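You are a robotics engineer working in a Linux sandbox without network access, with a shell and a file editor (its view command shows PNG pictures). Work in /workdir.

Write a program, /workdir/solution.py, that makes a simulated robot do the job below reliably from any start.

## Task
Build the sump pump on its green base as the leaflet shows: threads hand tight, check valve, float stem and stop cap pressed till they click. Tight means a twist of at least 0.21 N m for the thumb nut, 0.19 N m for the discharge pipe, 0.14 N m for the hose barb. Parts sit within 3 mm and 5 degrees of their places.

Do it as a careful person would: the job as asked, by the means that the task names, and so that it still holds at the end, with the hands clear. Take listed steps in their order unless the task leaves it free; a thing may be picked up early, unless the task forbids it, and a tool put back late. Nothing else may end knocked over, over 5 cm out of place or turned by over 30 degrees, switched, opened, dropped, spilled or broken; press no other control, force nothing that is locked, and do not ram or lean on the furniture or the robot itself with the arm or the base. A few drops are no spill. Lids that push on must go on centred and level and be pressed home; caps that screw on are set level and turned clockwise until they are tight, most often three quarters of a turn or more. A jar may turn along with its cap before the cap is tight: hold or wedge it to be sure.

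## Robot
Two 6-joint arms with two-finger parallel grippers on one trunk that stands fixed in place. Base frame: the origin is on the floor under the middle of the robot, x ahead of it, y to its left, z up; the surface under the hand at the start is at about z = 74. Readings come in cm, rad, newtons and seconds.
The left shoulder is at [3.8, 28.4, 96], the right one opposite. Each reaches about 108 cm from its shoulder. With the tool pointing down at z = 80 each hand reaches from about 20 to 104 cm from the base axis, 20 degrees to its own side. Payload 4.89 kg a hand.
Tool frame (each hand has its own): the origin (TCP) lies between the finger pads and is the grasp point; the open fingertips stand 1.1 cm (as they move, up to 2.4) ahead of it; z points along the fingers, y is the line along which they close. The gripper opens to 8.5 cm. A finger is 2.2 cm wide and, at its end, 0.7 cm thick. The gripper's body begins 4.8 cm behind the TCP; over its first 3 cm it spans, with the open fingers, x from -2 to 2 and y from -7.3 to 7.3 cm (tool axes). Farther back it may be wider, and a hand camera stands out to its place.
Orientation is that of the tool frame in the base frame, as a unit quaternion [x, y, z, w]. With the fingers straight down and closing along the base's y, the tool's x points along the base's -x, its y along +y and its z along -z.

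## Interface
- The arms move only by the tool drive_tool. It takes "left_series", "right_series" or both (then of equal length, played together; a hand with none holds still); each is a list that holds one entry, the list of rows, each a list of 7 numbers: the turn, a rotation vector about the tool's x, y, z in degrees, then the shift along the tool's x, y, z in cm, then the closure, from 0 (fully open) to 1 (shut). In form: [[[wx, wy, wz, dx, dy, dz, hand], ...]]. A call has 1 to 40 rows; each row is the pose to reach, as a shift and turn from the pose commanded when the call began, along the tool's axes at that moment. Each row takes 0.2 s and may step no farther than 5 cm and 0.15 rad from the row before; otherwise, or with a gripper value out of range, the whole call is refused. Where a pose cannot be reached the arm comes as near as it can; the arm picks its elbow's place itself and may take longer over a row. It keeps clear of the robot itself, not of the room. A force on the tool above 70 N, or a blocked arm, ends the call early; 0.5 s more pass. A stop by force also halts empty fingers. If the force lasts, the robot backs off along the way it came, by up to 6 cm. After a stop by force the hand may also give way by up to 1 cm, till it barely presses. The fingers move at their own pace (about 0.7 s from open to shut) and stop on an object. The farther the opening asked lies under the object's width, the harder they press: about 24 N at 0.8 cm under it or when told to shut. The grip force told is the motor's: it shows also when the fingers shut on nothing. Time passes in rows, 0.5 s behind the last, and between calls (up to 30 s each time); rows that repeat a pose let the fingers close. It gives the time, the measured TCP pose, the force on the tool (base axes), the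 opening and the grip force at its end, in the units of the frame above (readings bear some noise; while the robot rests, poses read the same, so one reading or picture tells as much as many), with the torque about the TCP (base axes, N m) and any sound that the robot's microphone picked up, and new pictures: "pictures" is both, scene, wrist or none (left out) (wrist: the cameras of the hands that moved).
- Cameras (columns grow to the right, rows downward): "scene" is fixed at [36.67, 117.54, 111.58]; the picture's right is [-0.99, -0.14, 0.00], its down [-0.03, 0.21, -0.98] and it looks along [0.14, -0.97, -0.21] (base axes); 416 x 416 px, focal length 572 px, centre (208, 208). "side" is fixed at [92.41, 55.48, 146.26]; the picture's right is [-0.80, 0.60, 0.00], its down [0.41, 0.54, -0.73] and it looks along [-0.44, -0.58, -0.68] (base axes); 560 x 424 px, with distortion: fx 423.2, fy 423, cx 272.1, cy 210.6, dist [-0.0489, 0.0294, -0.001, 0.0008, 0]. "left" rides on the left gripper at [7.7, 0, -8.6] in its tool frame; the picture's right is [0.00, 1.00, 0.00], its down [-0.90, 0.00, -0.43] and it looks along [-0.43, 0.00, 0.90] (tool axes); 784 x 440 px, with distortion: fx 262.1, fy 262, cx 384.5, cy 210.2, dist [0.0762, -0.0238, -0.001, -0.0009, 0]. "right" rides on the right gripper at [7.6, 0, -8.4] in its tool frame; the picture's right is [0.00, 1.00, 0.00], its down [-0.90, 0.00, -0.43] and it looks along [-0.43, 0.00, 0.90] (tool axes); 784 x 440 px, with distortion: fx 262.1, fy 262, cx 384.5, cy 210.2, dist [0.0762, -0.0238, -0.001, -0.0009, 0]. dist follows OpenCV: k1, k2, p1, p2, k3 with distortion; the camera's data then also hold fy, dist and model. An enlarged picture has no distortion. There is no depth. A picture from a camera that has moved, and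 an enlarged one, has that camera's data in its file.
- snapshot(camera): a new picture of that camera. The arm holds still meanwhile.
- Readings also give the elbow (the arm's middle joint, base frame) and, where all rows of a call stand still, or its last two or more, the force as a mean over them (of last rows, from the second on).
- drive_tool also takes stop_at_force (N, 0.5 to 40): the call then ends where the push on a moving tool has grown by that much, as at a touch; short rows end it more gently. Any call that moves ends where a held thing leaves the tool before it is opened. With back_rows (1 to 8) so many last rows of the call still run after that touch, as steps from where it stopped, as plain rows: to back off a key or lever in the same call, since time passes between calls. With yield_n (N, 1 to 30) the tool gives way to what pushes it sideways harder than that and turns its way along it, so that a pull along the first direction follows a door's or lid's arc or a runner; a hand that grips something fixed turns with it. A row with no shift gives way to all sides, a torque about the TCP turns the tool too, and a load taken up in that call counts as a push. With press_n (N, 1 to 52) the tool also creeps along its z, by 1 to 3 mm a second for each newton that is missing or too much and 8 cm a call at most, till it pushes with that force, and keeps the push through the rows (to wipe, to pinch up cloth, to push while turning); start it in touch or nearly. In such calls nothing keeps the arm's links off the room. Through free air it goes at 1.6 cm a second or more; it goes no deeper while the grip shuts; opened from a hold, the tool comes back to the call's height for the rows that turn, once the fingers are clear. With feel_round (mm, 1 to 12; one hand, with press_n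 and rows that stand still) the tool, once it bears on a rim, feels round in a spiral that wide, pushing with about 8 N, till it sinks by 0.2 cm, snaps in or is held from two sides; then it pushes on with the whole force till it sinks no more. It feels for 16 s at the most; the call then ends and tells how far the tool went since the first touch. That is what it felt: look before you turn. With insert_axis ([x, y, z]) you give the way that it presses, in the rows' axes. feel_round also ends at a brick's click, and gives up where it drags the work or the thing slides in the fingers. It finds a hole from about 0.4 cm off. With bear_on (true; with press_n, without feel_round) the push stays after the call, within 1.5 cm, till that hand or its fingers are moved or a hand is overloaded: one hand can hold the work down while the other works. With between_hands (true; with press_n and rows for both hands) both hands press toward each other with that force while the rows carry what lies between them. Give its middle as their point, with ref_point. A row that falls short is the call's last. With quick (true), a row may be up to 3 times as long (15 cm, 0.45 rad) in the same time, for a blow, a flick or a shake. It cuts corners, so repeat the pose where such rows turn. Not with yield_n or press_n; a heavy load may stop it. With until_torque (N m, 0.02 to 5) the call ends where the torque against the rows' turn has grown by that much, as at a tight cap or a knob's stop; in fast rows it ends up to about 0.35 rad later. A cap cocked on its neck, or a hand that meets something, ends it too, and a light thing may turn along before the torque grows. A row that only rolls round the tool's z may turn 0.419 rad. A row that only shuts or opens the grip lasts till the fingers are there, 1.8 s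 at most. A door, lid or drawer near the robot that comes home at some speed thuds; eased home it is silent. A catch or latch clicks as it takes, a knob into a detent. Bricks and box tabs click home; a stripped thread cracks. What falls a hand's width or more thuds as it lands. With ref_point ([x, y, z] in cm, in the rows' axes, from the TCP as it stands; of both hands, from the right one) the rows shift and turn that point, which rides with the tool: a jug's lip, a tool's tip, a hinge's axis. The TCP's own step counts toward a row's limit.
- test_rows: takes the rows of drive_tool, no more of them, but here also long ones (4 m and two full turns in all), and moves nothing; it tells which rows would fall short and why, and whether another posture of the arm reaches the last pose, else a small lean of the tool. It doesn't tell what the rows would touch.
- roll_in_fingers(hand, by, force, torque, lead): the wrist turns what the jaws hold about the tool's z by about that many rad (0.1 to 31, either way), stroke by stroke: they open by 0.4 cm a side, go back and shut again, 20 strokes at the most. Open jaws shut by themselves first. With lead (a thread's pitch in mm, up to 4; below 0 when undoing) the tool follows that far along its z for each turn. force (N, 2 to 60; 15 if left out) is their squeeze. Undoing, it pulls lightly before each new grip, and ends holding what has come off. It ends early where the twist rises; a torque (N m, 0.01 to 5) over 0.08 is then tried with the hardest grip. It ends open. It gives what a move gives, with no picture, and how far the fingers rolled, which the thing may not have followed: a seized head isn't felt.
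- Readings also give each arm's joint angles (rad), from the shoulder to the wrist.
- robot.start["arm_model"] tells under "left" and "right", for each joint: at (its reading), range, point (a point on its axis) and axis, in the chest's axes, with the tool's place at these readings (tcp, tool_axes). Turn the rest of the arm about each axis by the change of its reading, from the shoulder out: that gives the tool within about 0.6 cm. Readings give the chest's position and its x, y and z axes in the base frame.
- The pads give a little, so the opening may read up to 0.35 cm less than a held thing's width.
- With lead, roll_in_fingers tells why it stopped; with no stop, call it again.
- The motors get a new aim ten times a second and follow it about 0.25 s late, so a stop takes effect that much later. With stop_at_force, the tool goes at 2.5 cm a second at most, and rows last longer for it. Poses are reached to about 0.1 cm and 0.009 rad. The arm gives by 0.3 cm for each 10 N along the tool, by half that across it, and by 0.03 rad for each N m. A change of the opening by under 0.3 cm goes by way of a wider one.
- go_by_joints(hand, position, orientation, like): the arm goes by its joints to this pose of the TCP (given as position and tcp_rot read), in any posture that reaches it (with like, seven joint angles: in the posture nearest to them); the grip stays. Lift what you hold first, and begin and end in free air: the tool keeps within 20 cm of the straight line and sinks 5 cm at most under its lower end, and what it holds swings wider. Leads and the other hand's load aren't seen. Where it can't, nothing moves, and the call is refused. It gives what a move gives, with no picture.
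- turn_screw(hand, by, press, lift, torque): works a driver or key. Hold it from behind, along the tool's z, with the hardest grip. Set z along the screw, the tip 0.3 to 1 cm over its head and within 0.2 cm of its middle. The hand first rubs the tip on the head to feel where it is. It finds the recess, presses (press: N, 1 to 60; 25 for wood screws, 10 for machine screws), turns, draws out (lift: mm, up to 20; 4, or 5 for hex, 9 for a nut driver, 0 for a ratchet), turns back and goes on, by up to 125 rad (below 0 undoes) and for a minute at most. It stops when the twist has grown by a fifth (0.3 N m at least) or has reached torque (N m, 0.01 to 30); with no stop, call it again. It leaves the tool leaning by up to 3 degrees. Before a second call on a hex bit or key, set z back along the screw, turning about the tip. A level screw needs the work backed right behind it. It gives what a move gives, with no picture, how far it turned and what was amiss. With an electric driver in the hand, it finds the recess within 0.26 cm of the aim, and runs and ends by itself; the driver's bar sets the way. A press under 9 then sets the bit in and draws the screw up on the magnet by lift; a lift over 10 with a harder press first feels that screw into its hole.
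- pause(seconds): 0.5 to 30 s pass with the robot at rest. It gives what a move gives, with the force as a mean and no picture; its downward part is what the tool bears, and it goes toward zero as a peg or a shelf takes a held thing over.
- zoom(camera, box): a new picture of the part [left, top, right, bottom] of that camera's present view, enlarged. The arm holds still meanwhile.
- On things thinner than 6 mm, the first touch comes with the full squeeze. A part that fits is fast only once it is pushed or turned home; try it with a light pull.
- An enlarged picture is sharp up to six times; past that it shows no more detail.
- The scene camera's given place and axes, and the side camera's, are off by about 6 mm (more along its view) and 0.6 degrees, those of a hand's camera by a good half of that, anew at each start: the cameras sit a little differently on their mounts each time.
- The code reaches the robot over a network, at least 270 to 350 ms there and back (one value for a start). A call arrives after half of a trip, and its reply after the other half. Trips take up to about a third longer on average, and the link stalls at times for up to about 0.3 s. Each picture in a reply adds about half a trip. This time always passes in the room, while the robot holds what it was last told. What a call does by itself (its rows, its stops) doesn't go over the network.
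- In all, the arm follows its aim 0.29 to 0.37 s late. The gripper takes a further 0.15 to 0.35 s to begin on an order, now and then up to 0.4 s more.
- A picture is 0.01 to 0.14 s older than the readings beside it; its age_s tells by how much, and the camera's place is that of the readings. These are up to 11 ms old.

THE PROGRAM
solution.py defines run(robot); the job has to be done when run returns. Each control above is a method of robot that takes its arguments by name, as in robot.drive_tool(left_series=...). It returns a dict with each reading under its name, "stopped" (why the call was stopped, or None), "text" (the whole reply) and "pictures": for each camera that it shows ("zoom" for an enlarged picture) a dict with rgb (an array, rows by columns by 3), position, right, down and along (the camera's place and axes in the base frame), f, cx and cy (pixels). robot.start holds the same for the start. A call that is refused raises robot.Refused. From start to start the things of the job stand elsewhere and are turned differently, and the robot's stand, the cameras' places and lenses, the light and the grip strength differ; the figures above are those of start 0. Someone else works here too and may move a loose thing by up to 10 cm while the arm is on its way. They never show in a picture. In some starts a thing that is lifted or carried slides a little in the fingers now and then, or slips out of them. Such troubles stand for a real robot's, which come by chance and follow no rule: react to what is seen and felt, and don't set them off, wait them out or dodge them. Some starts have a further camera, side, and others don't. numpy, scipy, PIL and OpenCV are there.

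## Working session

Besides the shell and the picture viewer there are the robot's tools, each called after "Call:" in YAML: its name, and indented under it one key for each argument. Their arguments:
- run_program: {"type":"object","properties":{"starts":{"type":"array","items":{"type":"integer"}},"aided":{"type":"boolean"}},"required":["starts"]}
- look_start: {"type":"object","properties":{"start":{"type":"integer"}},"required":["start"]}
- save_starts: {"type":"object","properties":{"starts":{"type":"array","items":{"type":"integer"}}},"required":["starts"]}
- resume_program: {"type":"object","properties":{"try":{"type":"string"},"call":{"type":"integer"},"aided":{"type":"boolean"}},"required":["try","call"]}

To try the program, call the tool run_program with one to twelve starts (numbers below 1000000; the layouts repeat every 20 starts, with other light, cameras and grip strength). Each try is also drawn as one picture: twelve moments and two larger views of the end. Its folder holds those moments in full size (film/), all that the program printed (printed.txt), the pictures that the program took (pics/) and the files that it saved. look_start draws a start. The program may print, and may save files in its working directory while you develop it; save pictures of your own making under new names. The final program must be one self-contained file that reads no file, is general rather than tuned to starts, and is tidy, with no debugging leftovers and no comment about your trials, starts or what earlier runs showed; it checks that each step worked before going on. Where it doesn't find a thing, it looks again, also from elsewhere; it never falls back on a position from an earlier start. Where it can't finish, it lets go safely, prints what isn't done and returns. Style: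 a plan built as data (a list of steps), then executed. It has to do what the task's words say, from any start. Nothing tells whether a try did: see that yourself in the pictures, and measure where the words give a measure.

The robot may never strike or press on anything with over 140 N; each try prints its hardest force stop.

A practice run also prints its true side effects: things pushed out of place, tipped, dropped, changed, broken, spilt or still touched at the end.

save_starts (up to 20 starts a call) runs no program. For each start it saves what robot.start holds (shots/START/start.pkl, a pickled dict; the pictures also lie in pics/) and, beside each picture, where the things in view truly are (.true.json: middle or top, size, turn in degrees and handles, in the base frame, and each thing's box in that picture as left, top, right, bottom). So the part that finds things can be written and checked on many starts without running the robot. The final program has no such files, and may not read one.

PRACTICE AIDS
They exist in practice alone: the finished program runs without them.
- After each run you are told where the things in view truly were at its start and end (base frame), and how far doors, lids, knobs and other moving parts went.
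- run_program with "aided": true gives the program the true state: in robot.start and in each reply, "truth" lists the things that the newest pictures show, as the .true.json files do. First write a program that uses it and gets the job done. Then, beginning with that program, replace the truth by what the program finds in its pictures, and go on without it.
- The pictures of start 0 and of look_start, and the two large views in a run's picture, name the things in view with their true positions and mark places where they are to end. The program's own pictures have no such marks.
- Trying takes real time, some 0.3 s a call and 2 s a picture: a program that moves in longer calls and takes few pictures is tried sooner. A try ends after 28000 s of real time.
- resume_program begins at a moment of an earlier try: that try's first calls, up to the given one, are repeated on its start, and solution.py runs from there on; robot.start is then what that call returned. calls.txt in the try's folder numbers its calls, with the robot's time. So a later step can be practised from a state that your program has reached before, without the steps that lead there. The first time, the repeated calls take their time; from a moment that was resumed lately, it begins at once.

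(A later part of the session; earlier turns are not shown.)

Call:
run_program:
  starts: [28,30,31,32,33,34]
  aided: true

```text
start 28: the program ran to its end; ended at 429 s after 186 calls; force stops 0; side effects: sp motor is still touched; picture: runs/020_start28/film.png
truly, at the start (base frame, cm): thrust bush middle [49.5, 17.9, 74.4], turned -174.0 degrees; impeller middle [38.1, 16.4, 78.2], turned -89.0 degrees; inlet plate middle [51.9, 26.8, 75.3], turned 93.0 degrees; intake screen middle [39.5, 27.0, 75.4], turned -90.0 degrees; seal plate middle [66.1, 25.6, 75.4], turned 34.0 degrees; shaft seal middle [31.8, 12.0, 74.6], turned 105.0 degrees; pump motor middle [35.0, -17.6, 79.0], turned 139.0 degrees; pump yoke middle [38.0, 3.8, 74.5], turned 3.0 degrees; float spacer middle [68.4, -2.3, 75.5], turned 64.0 degrees; float middle [45.7, -18.2, 76.5], turned 9.0 degrees; thumb nut middle [45.0, -8.6, 74.7], turned -109.0 degrees; thumb nut middle [45.9, -2.3, 74.7], turned -89.0 degrees; discharge pipe middle [55.2, -19.4, 78.2], turned -174.0 degrees; check valve middle [47.9, -28.1, 77.0], turned -1.0 degrees; hose barb middle [69.5, 6.7, 76.5], turned -80.0 degrees; float stem middle [62.7, -18.6, 82.3], turned -84.0 degrees
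truly, at the end (base frame, cm): thrust bush middle [49.5, 17.8, 74.4], turned -167.0 degrees; impeller middle [38.2, 16.4, 78.2], turned -90.0 degrees; inlet plate middle [52.0, 26.7, 75.3], turned 92.0 degrees; intake screen middle [39.6, 27.0, 75.4], turned -90.0 degrees; seal plate middle [66.7, 25.5, 75.4], turned 30.0 degrees; shaft seal middle [31.8, 12.1, 74.6], turned 105.0 degrees; pump motor middle [44.1, -16.7, 78.2], turned 105.0 degrees; pump yoke middle [38.0, 3.7, 74.5], turned 3.0 degrees; float spacer middle [68.4, -2.3, 75.5], turned 63.0 degrees; float middle [50.8, -19.6, 76.5], turned -14.0 degrees; thumb nut middle [45.0, -8.8, 74.7], turned -105.0 degrees; thumb nut middle [46.1, -2.1, 74.7], turned -81.0 degrees; discharge pipe middle [55.4, -19.2, 78.2], turned -170.0 degrees; check valve middle [48.0, -28.0, 77.0], turned -1.0 degrees; hose barb middle [69.5, 6.6, 76.5], turned -87.0 degrees; float stem middle [62.7, -18.7, 82.3], turned -84.0 degrees
seal plate SLID [-0.46  0.11  0.02] 0
pump motor DROP the right arm was stopped: stopped in row 10 (right hand): the held thing left the tool; t None dt 2.7 hand moved [ 3.76  3.04 21.08] grip 39.3
  heard None
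  from [ 35.  -17.6  79. ] to {'name': 'pump motor', 'centre': [43.5, -14.7, 78.2], 'size': [8.4, 8.4, 10.0], 'yaw': 105.0, 'tilt': 90, 'foot_top_z': [72.7, 83.7]}
float MISSED 6.33
grip 39.5

start 30: the program ran to its end; ended at 422 s after 195 calls; force stops 0; side effects: none; picture: runs/020_start30/film.png
truly, at the start (base frame, cm): thrust bush middle [58.4, 16.4, 74.4], turned 60.0 degrees; impeller middle [45.7, 14.8, 78.2], turned 176.0 degrees; inlet plate middle [57.0, 27.0, 75.3], turned -96.0 degrees; intake screen middle [44.0, 27.1, 75.4], turned -96.0 degrees; seal plate middle [72.7, 22.3, 75.4], turned -99.0 degrees; shaft seal middle [69.6, -15.8, 74.6], turned 142.0 degrees; pump motor middle [48.9, -12.8, 79.0], turned -91.0 degrees; pump yoke middle [39.9, 0.6, 74.5], turned -4.0 degrees; float spacer middle [60.9, -19.8, 75.5], turned 38.0 degrees; float middle [45.0, -26.1, 76.5], turned 20.0 degrees; thumb nut middle [49.7, 3.7, 74.7], turned -121.0 degrees; thumb nut middle [75.6, -15.5, 74.7], turned 168.0 degrees; discharge pipe middle [58.7, -30.1, 78.2], turned -159.0 degrees; check valve middle [75.1, -5.2, 77.0], turned -161.0 degrees; hose barb middle [49.4, -3.6, 76.5], turned -16.0 degrees; float stem middle [70.8, -26.8, 82.3], turned -90.0 degrees
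truly, at the end (base frame, cm): thrust bush middle [58.2, 16.4, 74.4], turned 60.0 degrees; impeller middle [45.6, 14.8, 78.2], turned -180.0 degrees; inlet plate middle [57.0, 26.9, 75.3], turned -96.0 degrees; intake screen middle [44.0, 27.0, 75.4], turned -89.0 degrees; seal plate middle [72.7, 22.4, 75.4], turned -96.0 degrees; shaft seal middle [69.5, -15.6, 74.6], turned 143.0 degrees; pump motor middle [48.9, -12.7, 79.0], turned -90.0 degrees; pump yoke middle [39.9, 0.7, 74.5], turned -4.0 degrees; float spacer middle [61.0, -19.7, 75.5], turned 38.0 degrees; float middle [44.9, -26.0, 76.5], turned 16.0 degrees; thumb nut middle [49.7, 3.7, 74.7], turned -121.0 degrees; thumb nut middle [75.6, -15.5, 74.7], turned 167.0 degrees; discharge pipe middle [58.7, -30.1, 78.2], turned -160.0 degrees; check valve middle [75.3, -5.2, 77.0], turned -160.0 degrees; hose barb middle [49.5, -3.7, 76.5], turned -16.0 degrees; float stem middle [70.3, -26.6, 82.3], turned -90.0 degrees
grip 35.5

start 31: the program ran to its end; ended at 394 s after 177 calls; force stops 0; side effects: none; picture: runs/020_start31/film.png
truly, at the start (base frame, cm): thrust bush middle [71.8, 1.5, 74.4], turned -67.0 degrees; impeller middle [36.5, 14.5, 78.2], turned -97.0 degrees; inlet plate middle [52.8, 27.1, 75.3], turned -97.0 degrees; intake screen middle [38.1, 27.0, 75.4], turned -74.0 degrees; seal plate middle [66.7, 21.1, 75.4], turned 175.0 degrees; shaft seal middle [46.5, 13.8, 74.6], turned 80.0 degrees; pump motor middle [36.2, -14.4, 79.0], turned -93.0 degrees; pump yoke middle [37.8, 1.0, 74.5], turned 3.0 degrees; float spacer middle [46.1, -27.4, 75.5], turned -165.0 degrees; float middle [34.0, -24.5, 76.5], turned -177.0 degrees; thumb nut middle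 [44.8, -12.6, 74.7], turned 153.0 degrees; thumb nut middle [50.4, -18.4, 74.7], turned -73.0 degrees; discharge pipe middle [53.2, -32.2, 78.2], turned -67.0 degrees; check valve middle [57.6, -21.2, 77.0], turned 163.0 degrees; hose barb middle [69.8, -6.0, 76.5], turned 82.0 degrees; float stem middle [72.0, -19.8, 82.3], turned -86.0 degrees
truly, at the end (base frame, cm): thrust bush middle [71.9, 1.7, 74.4], turned -67.0 degrees; impeller middle [36.5, 14.5, 78.2], turned -97.0 degrees; inlet plate middle [52.0, 24.0, 75.3], turned -99.0 degrees; intake screen middle [38.0, 27.0, 75.4], turned -77.0 degrees; seal plate middle [65.8, 20.8, 75.4], turned -177.0 degrees; shaft seal middle [46.5, 14.0, 74.6], turned 80.0 degrees; pump motor middle [36.4, -14.3, 79.0], turned -93.0 degrees; pump yoke middle [37.9, 0.9, 74.5], turned 3.0 degrees; float spacer middle [46.0, -27.4, 75.5], turned -165.0 degrees; float middle [15.8, -13.1, 7.1], turned -112.0 degrees; thumb nut middle [46.8, -7.9, 74.7], turned -178.0 degrees; thumb nut middle [50.3, -18.5, 74.7], turned -73.0 degrees; discharge pipe middle [53.4, -32.2, 78.2], turned -67.0 degrees; check valve middle [57.5, -21.2, 77.0], turned 163.0 degrees; hose barb middle [70.0, -6.0, 76.5], turned 82.0 degrees; float stem middle [72.0, -19.9, 82.3], turned -86.0 degrees
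inlet plate MISSED 3.82
seal plate DROP the left arm was stopped: stopped in row 11 (left hand): the held thing left the tool; the None dt 3.0 hand moved [-4.35 -9.66 21.41] grip 43.4
  heard None
  from [66.7  21.1  75.35] to {'name': 'seal plate', 'centre': [65.8, 20.8, 75.4], 'size': [10.4, 10.4, 2.7], 'yaw': -177.0, 'tilt': 0, 'foot_top_z': [74.0, 76.7]}
thumb nut DROP the left arm was stopped: stopped in row 15 (left hand): the held thing left the tool; the thud dt 9.4 hand moved [ 0.49  0.82 21.69] grip 44.2
  heard None
  from [ 44.8  -12.6   74.75] to {'name': 'thumb nut', 'centre': [46.8, -7.9, 74.7], 'size': [3.0, 3.0, 1.5], 'yaw': -178.0, 'tilt': 0, 'foot_top_z': [74.0, 75.5]}
float DROP the right arm was stopped: stopped in row 7 (right hand): the held thing left the tool; th thud dt 2.2 hand moved [ 0.01 -0.09 16.97] grip 40.6
  heard None
  from [ 34.1 -24.5  76.5] to {'name': 'float', 'centre': [15.8, -13.1, 7.1], 'size': [5.4, 5.4, 5.0], 'yaw': -112.0, 'tilt': 180, 'foot_top_z': [4.6, 9.6]}
grip 40.6

start 32: the program ran to its end; ended at 408 s after 192 calls; force stops 0; side effects: none; picture: runs/020_start32/film.png
truly, at the start (base frame, cm): thrust bush middle [60.9, 16.5, 74.4], turned -60.0 degrees; impeller middle [45.4, 16.3, 78.2], turned 86.0 degrees; inlet plate middle [61.4, 26.2, 75.3], turned -98.0 degrees; intake screen middle [48.0, 26.5, 75.4], turned -87.0 degrees; seal plate middle [76.6, 29.9, 75.4], turned 60.0 degrees; shaft seal middle [52.2, 13.8, 74.6], turned 167.0 degrees; pump motor middle [52.1, -17.4, 79.0], turned -29.0 degrees; pump yoke middle [45.8, 1.2, 74.5], turned 8.0 degrees; float spacer middle [80.0, -8.5, 75.5], turned -147.0 degrees; float middle [53.0, -28.0, 76.5], turned 3.0 degrees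; thumb nut middle [53.5, 6.7, 74.7], turned 135.0 degrees; thumb nut middle [54.0, -3.0, 74.7], turned -81.0 degrees; discharge pipe middle [70.0, -23.2, 78.2], turned -117.0 degrees; check valve middle [63.0, -22.5, 77.0], turned -173.0 degrees; hose barb middle [43.1, -30.8, 76.5], turned 14.0 degrees; float stem middle [78.6, -23.2, 82.3], turned -67.0 degrees
truly, at the end (base frame, cm): thrust bush middle [60.8, 16.5, 74.4], turned -60.0 degrees; impeller middle [45.6, 16.2, 78.2], turned 87.0 degrees; inlet plate middle [61.6, 26.2, 75.3], turned -98.0 degrees; intake screen middle [47.9, 26.6, 75.4], turned -86.0 degrees; seal plate middle [76.5, 29.9, 75.4], turned 60.0 degrees; shaft seal middle [52.2, 13.8, 74.6], turned 167.0 degrees; pump motor middle [52.2, -14.0, 79.0], turned -29.0 degrees; pump yoke middle [45.9, 1.2, 74.5], turned 8.0 degrees; float spacer middle [80.0, -8.6, 75.5], turned -147.0 degrees; float middle [53.0, -28.1, 76.5], turned 0.0 degrees; thumb nut middle [54.4, 6.1, 74.7], turned 133.0 degrees; thumb nut middle [53.9, -2.9, 74.7], turned -82.0 degrees; discharge pipe middle [70.1, -23.1, 78.2], turned -118.0 degrees; check valve middle [63.1, -22.6, 77.0], turned -172.0 degrees; hose barb middle [43.0, -30.8, 76.5], turned 15.0 degrees; float stem middle [84.3, -23.6, 81.1], turned -82.0 degrees
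pump motor DROP the right arm was stopped: stopped in row 8 (right hand): the held thing left the tool; th None dt 2.4 hand moved [ 0.53  0.56 20.76] grip 30.2
  heard None
  from [ 52.1 -17.4  79. ] to {'name': 'pump motor', 'centre': [52.2, -14.0, 79.0], 'size': [8.4, 8.4, 10.0], 'yaw': -29.0, 'tilt': 0, 'foot_top_z': [74.0, 84.0]}
thumb nut DROP the right arm was stopped: stopped in row 7 (right hand): the held thing left the tool; th None dt 2.2 hand moved [ 0.26 -0.13 18.95] grip 30.0
  heard None
  from [53.5   6.7  74.75] to {'name': 'thumb nut', 'centre': [54.4, 6.1, 74.7], 'size': [3.0, 3.0, 1.5], 'yaw': 133.0, 'tilt': 0, 'foot_top_z': [74.0, 75.5]}
grip 27.6

start 33: the program ran to its end; ended at 402 s after 185 calls; force stops 0; side effects: none; picture: runs/020_start33/film.png
truly, at the start (base frame, cm): thrust bush middle [49.6, 5.6, 74.4], turned 27.0 degrees; impeller middle [41.2, 10.6, 78.2], turned -81.0 degrees; inlet plate middle [57.5, 21.0, 75.3], turned -90.0 degrees; intake screen middle [42.8, 21.2, 75.4], turned 8.0 degrees; seal plate middle [71.0, 19.6, 75.4], turned -94.0 degrees; shaft seal middle [77.1, -16.7, 74.6], turned 73.0 degrees; pump motor middle [42.9, -19.7, 79.0], turned 7.0 degrees; pump yoke middle [40.7, -5.7, 74.5], turned 0.0 degrees; float spacer middle [71.2, -24.5, 75.5], turned 161.0 degrees; float middle [39.0, -30.4, 76.5], turned -35.0 degrees; thumb nut middle [51.1, -15.6, 74.7], turned 89.0 degrees; thumb nut middle [47.4, -3.7, 74.7], turned -62.0 degrees; discharge pipe middle [56.8, -24.9, 78.2], turned -175.0 degrees; check valve middle [51.4, -33.6, 77.0], turned -68.0 degrees; hose barb middle [64.9, -24.2, 76.5], turned 63.0 degrees; float stem middle [69.6, -32.6, 82.3], turned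 -86.0 degrees
truly, at the end (base frame, cm): thrust bush middle [49.5, 5.7, 74.4], turned 28.0 degrees; impeller middle [41.2, 10.7, 78.2], turned -81.0 degrees; inlet plate middle [56.7, 17.7, 75.3], turned -93.0 degrees; intake screen middle [42.8, 21.2, 75.4], turned 7.0 degrees; seal plate middle [71.4, 19.4, 75.4], turned -90.0 degrees; shaft seal middle [77.2, -16.8, 74.6], turned 75.0 degrees; pump motor middle [42.9, -19.8, 79.0], turned 7.0 degrees; pump yoke middle [40.9, -5.8, 74.5], turned 0.0 degrees; float spacer middle [71.3, -24.7, 75.5], turned 159.0 degrees; float middle [39.0, -30.4, 76.5], turned -45.0 degrees; thumb nut middle [51.1, -15.5, 74.7], turned 82.0 degrees; thumb nut middle [47.5, -3.8, 74.7], turned -60.0 degrees; discharge pipe middle [56.9, -25.0, 78.2], turned -175.0 degrees; check valve middle [50.4, -20.3, 76.7], turned 57.0 degrees; hose barb middle [64.7, -24.4, 76.5], turned 63.0 degrees; float stem middle [69.6, -32.8, 82.3], turned -85.0 degrees
inlet plate MISSED 3.78
seal plate DROP the left arm was stopped: stopped in row 6 (left hand): the held thing left the tool; the  thud dt 10.8 hand moved [-0.39 -0.28  1.27] grip 37.4
  heard None
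  from [71.   19.6  75.35] to {'name': 'seal plate', 'centre': [71.4, 19.4, 75.4], 'size': [10.4, 10.4, 2.7], 'yaw': -90.0, 'tilt': 0, 'foot_top_z': [74.0, 76.7]}
check valve DROP the right arm was stopped: stopped in row 9 (right hand): the held thing left the tool; th thud dt 2.7 hand moved [ 1.8   2.96 21.73] grip 38.0
  heard None
  from [ 51.4 -33.6  77. ] to {'name': 'check valve', 'centre': [50.4, -20.3, 76.7], 'size': [4.6, 4.6, 6.0], 'yaw': 57.0, 'tilt': 129, 'foot_top_z': [72.4, 81.1]}
hose barb SLID [-0.01 -0.38  0.06] 0
grip 37.7

start 34: the program ran to its end; ended at 413 s after 184 calls; force stops 0; side effects: none; picture: runs/020_start34/film.png
truly, at the start (base frame, cm): thrust bush middle [49.6, 2.1, 74.4], turned -45.0 degrees; impeller middle [43.7, 13.7, 78.2], turned -81.0 degrees; inlet plate middle [56.1, 27.9, 75.3], turned -89.0 degrees; intake screen middle [42.1, 25.7, 75.4], turned -95.0 degrees; seal plate middle [71.1, 26.2, 75.4], turned -71.0 degrees; shaft seal middle [56.8, 19.4, 74.6], turned 137.0 degrees; pump motor middle [46.8, -19.0, 79.0], turned -70.0 degrees; pump yoke middle [41.6, -1.3, 74.5], turned -1.0 degrees; float spacer middle [83.2, -17.7, 75.5], turned 50.0 degrees; float middle [35.8, -27.0, 76.5], turned 20.0 degrees; thumb nut middle [66.9, -16.2, 74.7], turned -162.0 degrees; thumb nut middle [74.3, 6.0, 74.7], turned 171.0 degrees; discharge pipe middle [56.7, -16.8, 78.2], turned 79.0 degrees; check valve middle [53.9, -29.2, 77.0], turned -125.0 degrees; hose barb middle [75.1, -10.3, 76.5], turned -11.0 degrees; float stem middle [64.1, -28.3, 82.3], turned -93.0 degrees
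truly, at the end (base frame, cm): thrust bush middle [49.6, 2.1, 74.4], turned -45.0 degrees; impeller middle [43.6, 13.8, 78.2], turned -81.0 degrees; inlet plate middle [56.0, 27.8, 75.3], turned -89.0 degrees; intake screen middle [42.0, 25.7, 75.4], turned -96.0 degrees; seal plate middle [71.0, 26.2, 75.4], turned -71.0 degrees; shaft seal middle [56.8, 19.5, 74.6], turned 136.0 degrees; pump motor middle [46.8, -18.9, 79.0], turned -70.0 degrees; pump yoke middle [41.6, -1.4, 74.5], turned -1.0 degrees; float spacer middle [83.2, -17.7, 75.5], turned 50.0 degrees; float middle [35.8, -27.0, 76.5], turned 19.0 degrees; thumb nut middle [67.0, -16.2, 74.7], turned -162.0 degrees; thumb nut middle [74.2, 5.7, 74.7], turned 173.0 degrees; discharge pipe middle [56.7, -16.8, 78.2], turned 79.0 degrees; check valve middle [53.8, -29.1, 77.0], turned -124.0 degrees; hose barb middle [75.2, -10.2, 76.5], turned -10.0 degrees; float stem middle [64.1, -28.3, 82.3], turned -94.0 degrees
float spacer trouble no hand can get at the float spacer
grip 29.3
```

```bash
cd /workdir; ls; ls src dev runs; wc -l src/*.py; nproc; free -g
```

```text
dev
pics
runs
shots
solution.py
src
start0
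dev:
ba.py
bases.pkl
build.py
common.py
debug.py
ed.py
geo.py
he0.npy
lay.py
layouts.pkl
lib0.py
log.py
mont.py
rz.py
rz2.py
rz3.py
show.py
t_cal.py
t_choose.py
t_col.py
t_fit.py
t_search.py
tr.py

runs:
002_start1
003_start0
004_start0
005_start0
006_start0
007_start0
008_start0
009_start0
010_start0
011_start18
011_start3
012_start13
012_start16
012_start19
012_start2
012_start7
012_start9
013_start0
014_start0
015_start0
015_start21
016_start0
017_start0
018_start0
018_start21
019_start22
019_start25
019_start28
020_start28
020_start30
020_start31
020_start32
020_start33
020_start34

src:
a_shapes.py
b_kit.py
c_vision.py
d_search.py
e_arm.py
f_job.py
  166 src/a_shapes.py
  128 src/b_kit.py
  174 src/c_vision.py
  112 src/d_search.py
  215 src/e_arm.py
  438 src/f_job.py
 1233 total
2
               total        used        free      shared  buff/cache   available
Mem:               3           0           3           0           0           3
Swap:              0           0           0
```

```bash
cd /workdir; cat src/a_shapes.py src/b_kit.py
```

```text
"""Builds the sump pump on its green base, in the order of the leaflet.

Every part is found by matching a model of its edges to the pictures of the hand cameras. It is
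gripped from above, measured again between the fingers, brought over its place and then set down,
pressed till it clicks or screwed tight, as PLAN says. Lengths are in cm, angles in rad.
"""
from dataclasses import dataclass
from itertools import product, takewhile

import cv2
import numpy as np
from scipy.ndimage import maximum_filter
from scipy.optimize import least_squares
from scipy.spatial.distance import cdist
from scipy.spatial.transform import Rotation as Rot

UP = np.array([0.0, 0.0, 1.0])


# ---------------------------------------------------------------------------------------------
# Poses and solids
# ---------------------------------------------------------------------------------------------

def unit(v):
    return v / np.maximum(np.linalg.norm(v, axis=-1, keepdims=True), 1e-9)


def wrap(angle):
    return (angle + np.pi) % (2 * np.pi) - np.pi


def line(a, b, step):
    """Evenly spaced points between a and b, and the direction at each."""
    a, b = np.array(a, float), np.array(b, float)
    n = max(2, int(np.linalg.norm(b - a) / step))
    return a + ((np.arange(n) + 0.5) / n)[:, None] * (b - a), np.tile(unit(b - a), (n, 1))


def circle(x, y, z, radius, step):
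    """Evenly spaced points on a level circle, and the direction at each."""
    a = np.linspace(0, 2 * np.pi, max(16, int(2 * np.pi * radius / step)), endpoint=False)
    return (np.c_[x + radius * np.cos(a), y + radius * np.sin(a), z + 0 * a],
            np.c_[-np.sin(a), np.cos(a), 0 * a])


class Pose:
    """A rigid placement: the turn R, then the shift t."""

    def __init__(self, t=(0, 0, 0), R=None):
        self.t = np.array(t, float)
        self.R = np.eye(3) if R is None else R

    def __call__(self, points):
        return np.asarray(points, float) @ self.R.T + self.t

    def __mul__(self, other):
        return Pose(self(other.t), self.R @ other.R)

    def inv(self):
        return Pose(-self.t @ self.R, self.R.T)

    def nudged(self, change):
        """Shifted by three numbers and turned by three more, in its own axes."""
        return self * Pose(change[:3], Rot.from_rotvec(change[3:6]).as_matrix())

    def shifted(self, shift):
        return Pose(self.t + shift, self.R)

    def turned(self, turn, pivot):
        """Turned by a rotation vector about a point."""
        return Pose(pivot, Rot.from_rotvec(turn).as_matrix()) * self.shifted(-np.asarray(pivot))

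    def angle_to(self, other):
        return np.arccos(np.clip((np.trace(self.R.T @ other.R) - 1) / 2, -1, 1))

    @property
    def yaw(self):
        return np.arctan2(-self.R[0, 1], self.R[1, 1])

    @property
    def tilt(self):
        return np.arccos(np.clip(self.R[2, 2], -1, 1))


def upright(place, yaw=0.0):
    return Pose(place, Rot.from_euler("z", yaw).as_matrix())


class Lathe:
    """A body of revolution round a vertical axis, given by its outline of (radius, height)."""

    def __init__(self, outline, at=(0.0, 0.0)):
        self.outline = np.array(outline, float)
        self.at = np.array([*at, 0.0])

    def hit(self, eye, rays):
        """For each ray the least t at which eye + t * ray meets the body."""
        o = eye - self.at
        a0, b0, c0 = (rays[:, :2] ** 2).sum(1), rays[:, :2] @ o[:2], o[:2] @ o[:2]
        first = np.full(len(rays), np.inf)
        with np.errstate(all="ignore"):
            for (r0, z0), (r1, z1) in zip(self.outline, np.roll(self.outline, -1, 0)):
                if z0 == z1:
                    t = (z0 - o[2]) / rays[:, 2]
                    r = np.sqrt(a0 * t * t + 2 * b0 * t + c0)
                    first = np.where((t > 0) & ((r - r0) * (r - r1) <= 0), np.minimum(first, t), first)
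                elif r0 or r1:
                    slope = (r1 - r0) / (z1 - z0)
                    p, q = r0 + slope * (o[2] - z0), slope * rays[:, 2]
                    a, b, c = a0 - q * q, b0 - p * q, c0 - p * p
                    for sign in (-1, 1):
                        t = (sign * np.sqrt(b * b - a * c) - b) / a
                        z = o[2] + t * rays[:, 2]
                        first = np.where((t > 0) & ((z - z0) * (z - z1) <= 0), np.minimum(first, t), first)
        return first

    def edges(self, eye, step):
        """Its rims and its silhouette as seen from eye."""
        found = [circle(*self.at[:2], z, r, step) for r, z in self.outline if r]
        o = eye - self.at
        for (r0, z0), (r1, z1) in zip(self.outline, self.outline[1:]):
            if z1 - z0 > 0.25 and r0:
                cosine = (r0 + (r1 - r0) / (z1 - z0) * (o[2] - z0)) / max(np.hypot(*o[:2]), 1e-6)
                for side in (-1, 1) if abs(cosine) < 1 else ():
                    a = np.arctan2(o[1], o[0]) + side * np.arccos(cosine)
                    out = np.array([np.cos(a), np.sin(a), 0])
                    found.append(line(self.at + r0 * out + z0 * UP, self.at + r1 * out + z1 * UP, step))
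        return found

    def hoops(self):
        """Level circles (x, y, z, radius) that lie close together all over the body."""
        return [(*self.at[:2], z, r) for a, b in zip(self.outline, self.outline[1:])
                for r, z in np.linspace(a, b, int(abs(b[0] - a[0]) / 0.7) + 2)[1:]]


class Slab:
    """A box from corner low to corner high; holes (x, y, radius) show on its top."""

    def __init__(self, low, high, holes=()):
        self.low, self.high = np.minimum(low, high).astype(float), np.maximum(low, high).astype(float)
        self.holes = holes

    def hit(self, eye, rays):
        with np.errstate(all="ignore"):
            a, b = (self.low - eye) / rays, (self.high - eye) / rays
        enter, leave = np.minimum(a, b).max(1), np.maximum(a, b).min(1)
        return np.where((enter <= leave) & (enter > 0), enter, np.inf)

    def edges(self, eye, step):
        (x0, y0, z0), (x1, y1, z1) = self.low, self.high
        corners = [(x0, y0), (x1, y0), (x1, y1), (x0, y1), (x0, y0)]
        found = [line((*a, z), (*b, z), step) for a, b in zip(corners, corners[1:]) for z in (z0, z1)]
        return found + [circle(x, y, z1, r, step) for x, y, r in self.holes]

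    def hoops(self):
        """Points (x, y, z, 0) that lie close together all over its face of greatest z."""
        xs, ys = (np.linspace(a, b, int((b - a) / 0.7) + 2) for a, b in zip(self.low[:2], self.high[:2]))
        return [(x, y, self.high[2], 0) for x in xs for y in ys]


def clearance(points, hoops):
    """The least distance of the points from the hoops, with all that lies under these counted as solid."""
    across = cdist(points[:, :2], hoops[:, :2]) - hoops[:, 3]
    return np.sqrt((across ** 2 + np.maximum(points[:, 2:] - hoops[:, 2], 0) ** 2).min())


# ---------------------------------------------------------------------------------------------
# The kit and the plan
# ---------------------------------------------------------------------------------------------

@dataclass(eq=False)
class Kind:
    """A kind of part. Heights count from its foot."""
    name: str
    bodies: list
    rings: list = ()    # (radius, height) of the rims that show best from above
    patch: tuple = ()   # (radius, height) of a circle on which its colour shows
    colour: str = ""
    width: float = 0    # between the fingers
    tips: float = 0     # height of the fingertips when it is gripped
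    aside: float = 0    # how far from its axis it is gripped
    rests_at: float = 0  # height of its foot over the bench

    def __post_init__(self):
        self.hoops = np.array([hoop for body in self.bodies for hoop in body.hoops()])
        self.height = self.hoops[:, 2].max()
        self.radius = (np.hypot(*self.hoops[:, :2].T) + self.hoops[:, 3]).max()


@dataclass(eq=False)
class Thing:
    kind: Kind
    pose: Pose

    @property
    def hoops(self):
        return np.c_[self.pose(self.kind.hoops[:, :3]), self.kind.hoops[:, 3]]

    @property
    def middle(self):
        return self.pose(UP * self.kind.height / 2)


@dataclass(eq=False)
class Step:
    """One thing to do with one part. Places are those of its foot, in the frame of the base."""
    how: str                # set, click or screw bring the part; face and tighten turn it in its place
    kind: Kind
    at: tuple
    entry: float = 0        # height of its foot when it first meets the work
    onto: Kind = None       # the part that takes it, if that is not the base with its stack
    early: float = 0        # how far above its place the fingers have to let it go
    catch: float = 0        # how far above its place its thread or its catch begins
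    pitch: float = 0        # of its thread
    torque: float = 0       # N m that count as tight
    turns: float = 0        # so many turns only, where it is to be tightened later


def turned(*outline):
    return [Lathe(outline)]


ROD_X, ROD_TOP, SOCKET_Y, BOSS_Y = 6.0, 18.5, 9.8, -9.8
BASE = Kind("green base", [
    Lathe([(0, 0), (5.2, 0), (5.2, 4.2), (4.2, 4.2), (4.0, 4.0), (4.0, 1.4), (0.4, 1.4), (0.4, 2.87),
           (0.27, 3.0), (0, 3.0)]),
    Lathe([(0, 1.0), (1.2, 1.0), (1.2, 3.4), (0.78, 3.4), (0.64, 3.26), (0.64, 1.4), (0, 1.4)], (0, SOCKET_Y)),
    Lathe([(0, 1.0), (1.9, 1.0), (1.9, 3.35), (1.2, 3.35), (1.2, 4.56), (0, 4.56)], (0, BOSS_Y)),
    *[Lathe([(0, 1.0), (0.3, 1.0), (0.3, 18.35), (0.15, ROD_TOP), (0, ROD_TOP)], (x, 0)) for x in (-ROD_X, ROD_X)],
], [(5.2, 4.2), (4.1, 4.1)], (4.7, 4.2), "green")
BUSH = Kind("thrust bush", turned((0.45, 0), (1.6, 0), (1.6, 0.8), (0.56, 0.8), (0.45, 0.69)),
            [(1.6, 0.8), (0.5, 0.8)], (1.1, 0.8), "brass", 3.2, 0.2)
IMPELLER = Kind("impeller", turned((0, 0), (3.4, 0), (3.4, 0.35), (1.0, 0.35), (1.0, 2.4), (0.5, 2.4),
                                   (0.5, 8.33), (0.32, 8.5), (0, 8.5)),
                [(3.4, 0.35)], (2.3, 0.7), "orange", 1.0, 4.6)
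INLET = Kind("inlet plate", turned((1.7, 0), (3.95, 0), (3.95, 0.6), (5.2, 0.6), (5.2, 1.8), (4.82, 1.8),
                                   (4.64, 1.62), (4.64, 1.2), (2.2, 1.2), (2.2, 2.5), (1.7, 2.5)),
             [(5.2, 1.8), (1.7, 2.5)], (3.6, 1.2), "black", 4.4, 1.45)
SCREEN = Kind("intake screen", turned((4.2, 0), (4.6, 0), (4.6, 2.78), (4.2, 2.78)),
              [(4.6, 2.8), (4.2, 2.8)], (4.4, 2.8), "pale", 0.4, 1.75, aside=4.4)
PLATE = Kind("seal plate", turned((0.55, 0), (4.15, 0), (4.15, 0.65), (5.2, 0.65), (5.2, 1.3), (2.0, 1.3),
                                  (2.0, 2.56), (1.84, 2.7), (1.4, 2.7), (1.24, 2.56), (1.24, 1.5), (0.55, 1.5)),
             [(5.2, 1.3), (1.3, 2.65)], (3.8, 1.3), "grey", 4.0, 1.55)
SEAL = Kind("shaft seal", turned((0.54, 0), (1.2, 0), (1.2, 1.2), (0.65, 1.2), (0.54, 1.1)),
            [(1.2, 1.2), (0.57, 1.2)], (0.9, 1.2), "red", 2.4, 0.5)
MOTOR = Kind("pump motor", turned((0, 0), (4.2, 0), (4.2, 7.0), (3.7, 7.5), (1.6, 7.5), (1.6, 9.8), (1.4, 10),
                                  (0, 10)),
             [(4.2, 7.0), (1.55, 9.9)], (3.2, 7.5), "blue", 3.2, 7.8)
YOKE = Kind("pump yoke", [Slab((-7.5, -2.4, 0), (7.5, 2.4, 1), [(-ROD_X, 0, 0.42), (0, 0, 1.69), (ROD_X, 0, 0.42)])],
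            [(1.69, 1.0)], (2.1, 1.0), "yellow", 4.8, 0.2)
NUT = Kind("thumb nut", turned((0.32, 0), (0.8, 0), (0.8, 0.3), (1.47, 0.3), (1.47, 1.5), (0.32, 1.5)),
           [(1.47, 1.5), (0.32, 1.5)], (0.95, 1.5), "brass", 3.0, 0.35)
PIPE = Kind("discharge pipe", turned((0, 0), (1.87, 0), (1.87, 1.65), (1.74, 1.8), (1.34, 1.8), (1.34, 8.3),
                                     (1.14, 8.5), (0, 8.5)),
            [(1.3, 8.35)], (0.7, 8.5), "white", 2.7, 6.0)
VALVE = Kind("check valve", turned((0, 0), (1.9, 0), (1.9, 2.46), (2.3, 2.46), (2.3, 4.5), (2.0, 4.8), (1.2, 4.8),
                                   (1.2, 6), (0, 6)),
             [(2.3, 4.5), (1.2, 6.0)], (0.7, 6.0), "grey", 4.6, 2.5)
BARB = Kind("hose barb", turned((0, 0), (1.79, 0), (1.79, 1.62), (1.65, 1.78), (1.12, 1.78), (1.12, 4.2),
                                (0.98, 5), (0.78, 5), (0.78, 2), (0, 2)),
            [(0.8, 5.0), (1.79, 1.65)], (0.95, 4.5), "brass", 3.6, 0.3)
STEM = Kind("float stem", turned((0, 0), (0.6, 0), (0.6, 14.85), (0.45, 15), (0, 15)),
            [(0.57, 14.9)], (0.25, 14.7), "white", 1.2, 10.5, rests_at=0.8)
SPACER = Kind("float spacer", turned((0.66, 0), (1.1, 0), (1.1, 3.0), (0.76, 3.0), (0.66, 2.9)),
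              [(1.1, 3.0), (0.7, 3.0)], (0.92, 3.0), "yellow", 2.2, 1.9)
FLOAT = Kind("float", turned((0.68, 0), (2.1, 0), (2.7, 0.6), (2.7, 4.4), (2.1, 5), (0.9, 5), (0.68, 4.8)),
             [(2.7, 4.4), (0.72, 4.85)], (1.5, 5.0), "black", 5.4, 3.4)
CAP = Kind("stop cap", turned((0, 0), (1.19, 0), (1.19, 1.5), (1.03, 1.62), (0, 1.62)),
           [(1.17, 1.52)], (0.45, 1.6), "red", 2.4, 0.3)

# The yoke rocks on the motor, so the first nut only runs down to it until the second one is on.
PLAN = [
    Step("set", BUSH, (0, 0, 1.4), entry=3.0),
    Step("set", IMPELLER, (0, 0, 2.2), entry=4.2),
    Step("set", INLET, (0, 0, 3.6), entry=4.2),
    Step("set", SCREEN, (0, 0, 4.8), entry=5.4),
    Step("set", PLATE, (0, 0, 7.0), entry=10.7),
    Step("set", SEAL, (0, 0, 8.3), entry=10.7, early=1.0),
    Step("set", MOTOR, (0, 0, 8.3), entry=10.7),
    Step("face", MOTOR, (0, 0, 8.3)),
    Step("set", YOKE, (0, 0, 15.8), entry=ROD_TOP),
    Step("screw", NUT, (-ROD_X, 0, 16.8), entry=ROD_TOP, catch=0.57, pitch=0.1, torque=0.21, turns=5.2),
    Step("screw", NUT, (ROD_X, 0, 16.8), entry=ROD_TOP, catch=0.57, pitch=0.1, torque=0.21),
    Step("tighten", NUT, (-ROD_X, 0, 16.8), pitch=0.1, torque=0.21),
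    Step("screw", PIPE, (0, BOSS_Y, 3.43), entry=4.56, catch=0.6, pitch=0.2, torque=0.19),
    Step("click", VALVE, (0, BOSS_Y, 9.93), entry=11.93, onto=PIPE, catch=0.6),
    Step("screw", BARB, (0, BOSS_Y, 14.73), entry=15.93, onto=VALVE, catch=0.6, pitch=0.2, torque=0.14),
    Step("click", STEM, (0, SOCKET_Y, 1.4), entry=3.4, catch=0.6),
    Step("set", SPACER, (0, SOCKET_Y, 3.4), entry=16.4, onto=STEM, early=4.5),
    Step("set", FLOAT, (0, SOCKET_Y, 6.4), entry=16.4, onto=STEM, early=0.3),
    Step("click", CAP, (0, SOCKET_Y, 15.3), entry=16.4, onto=STEM, catch=0.6),
]
```

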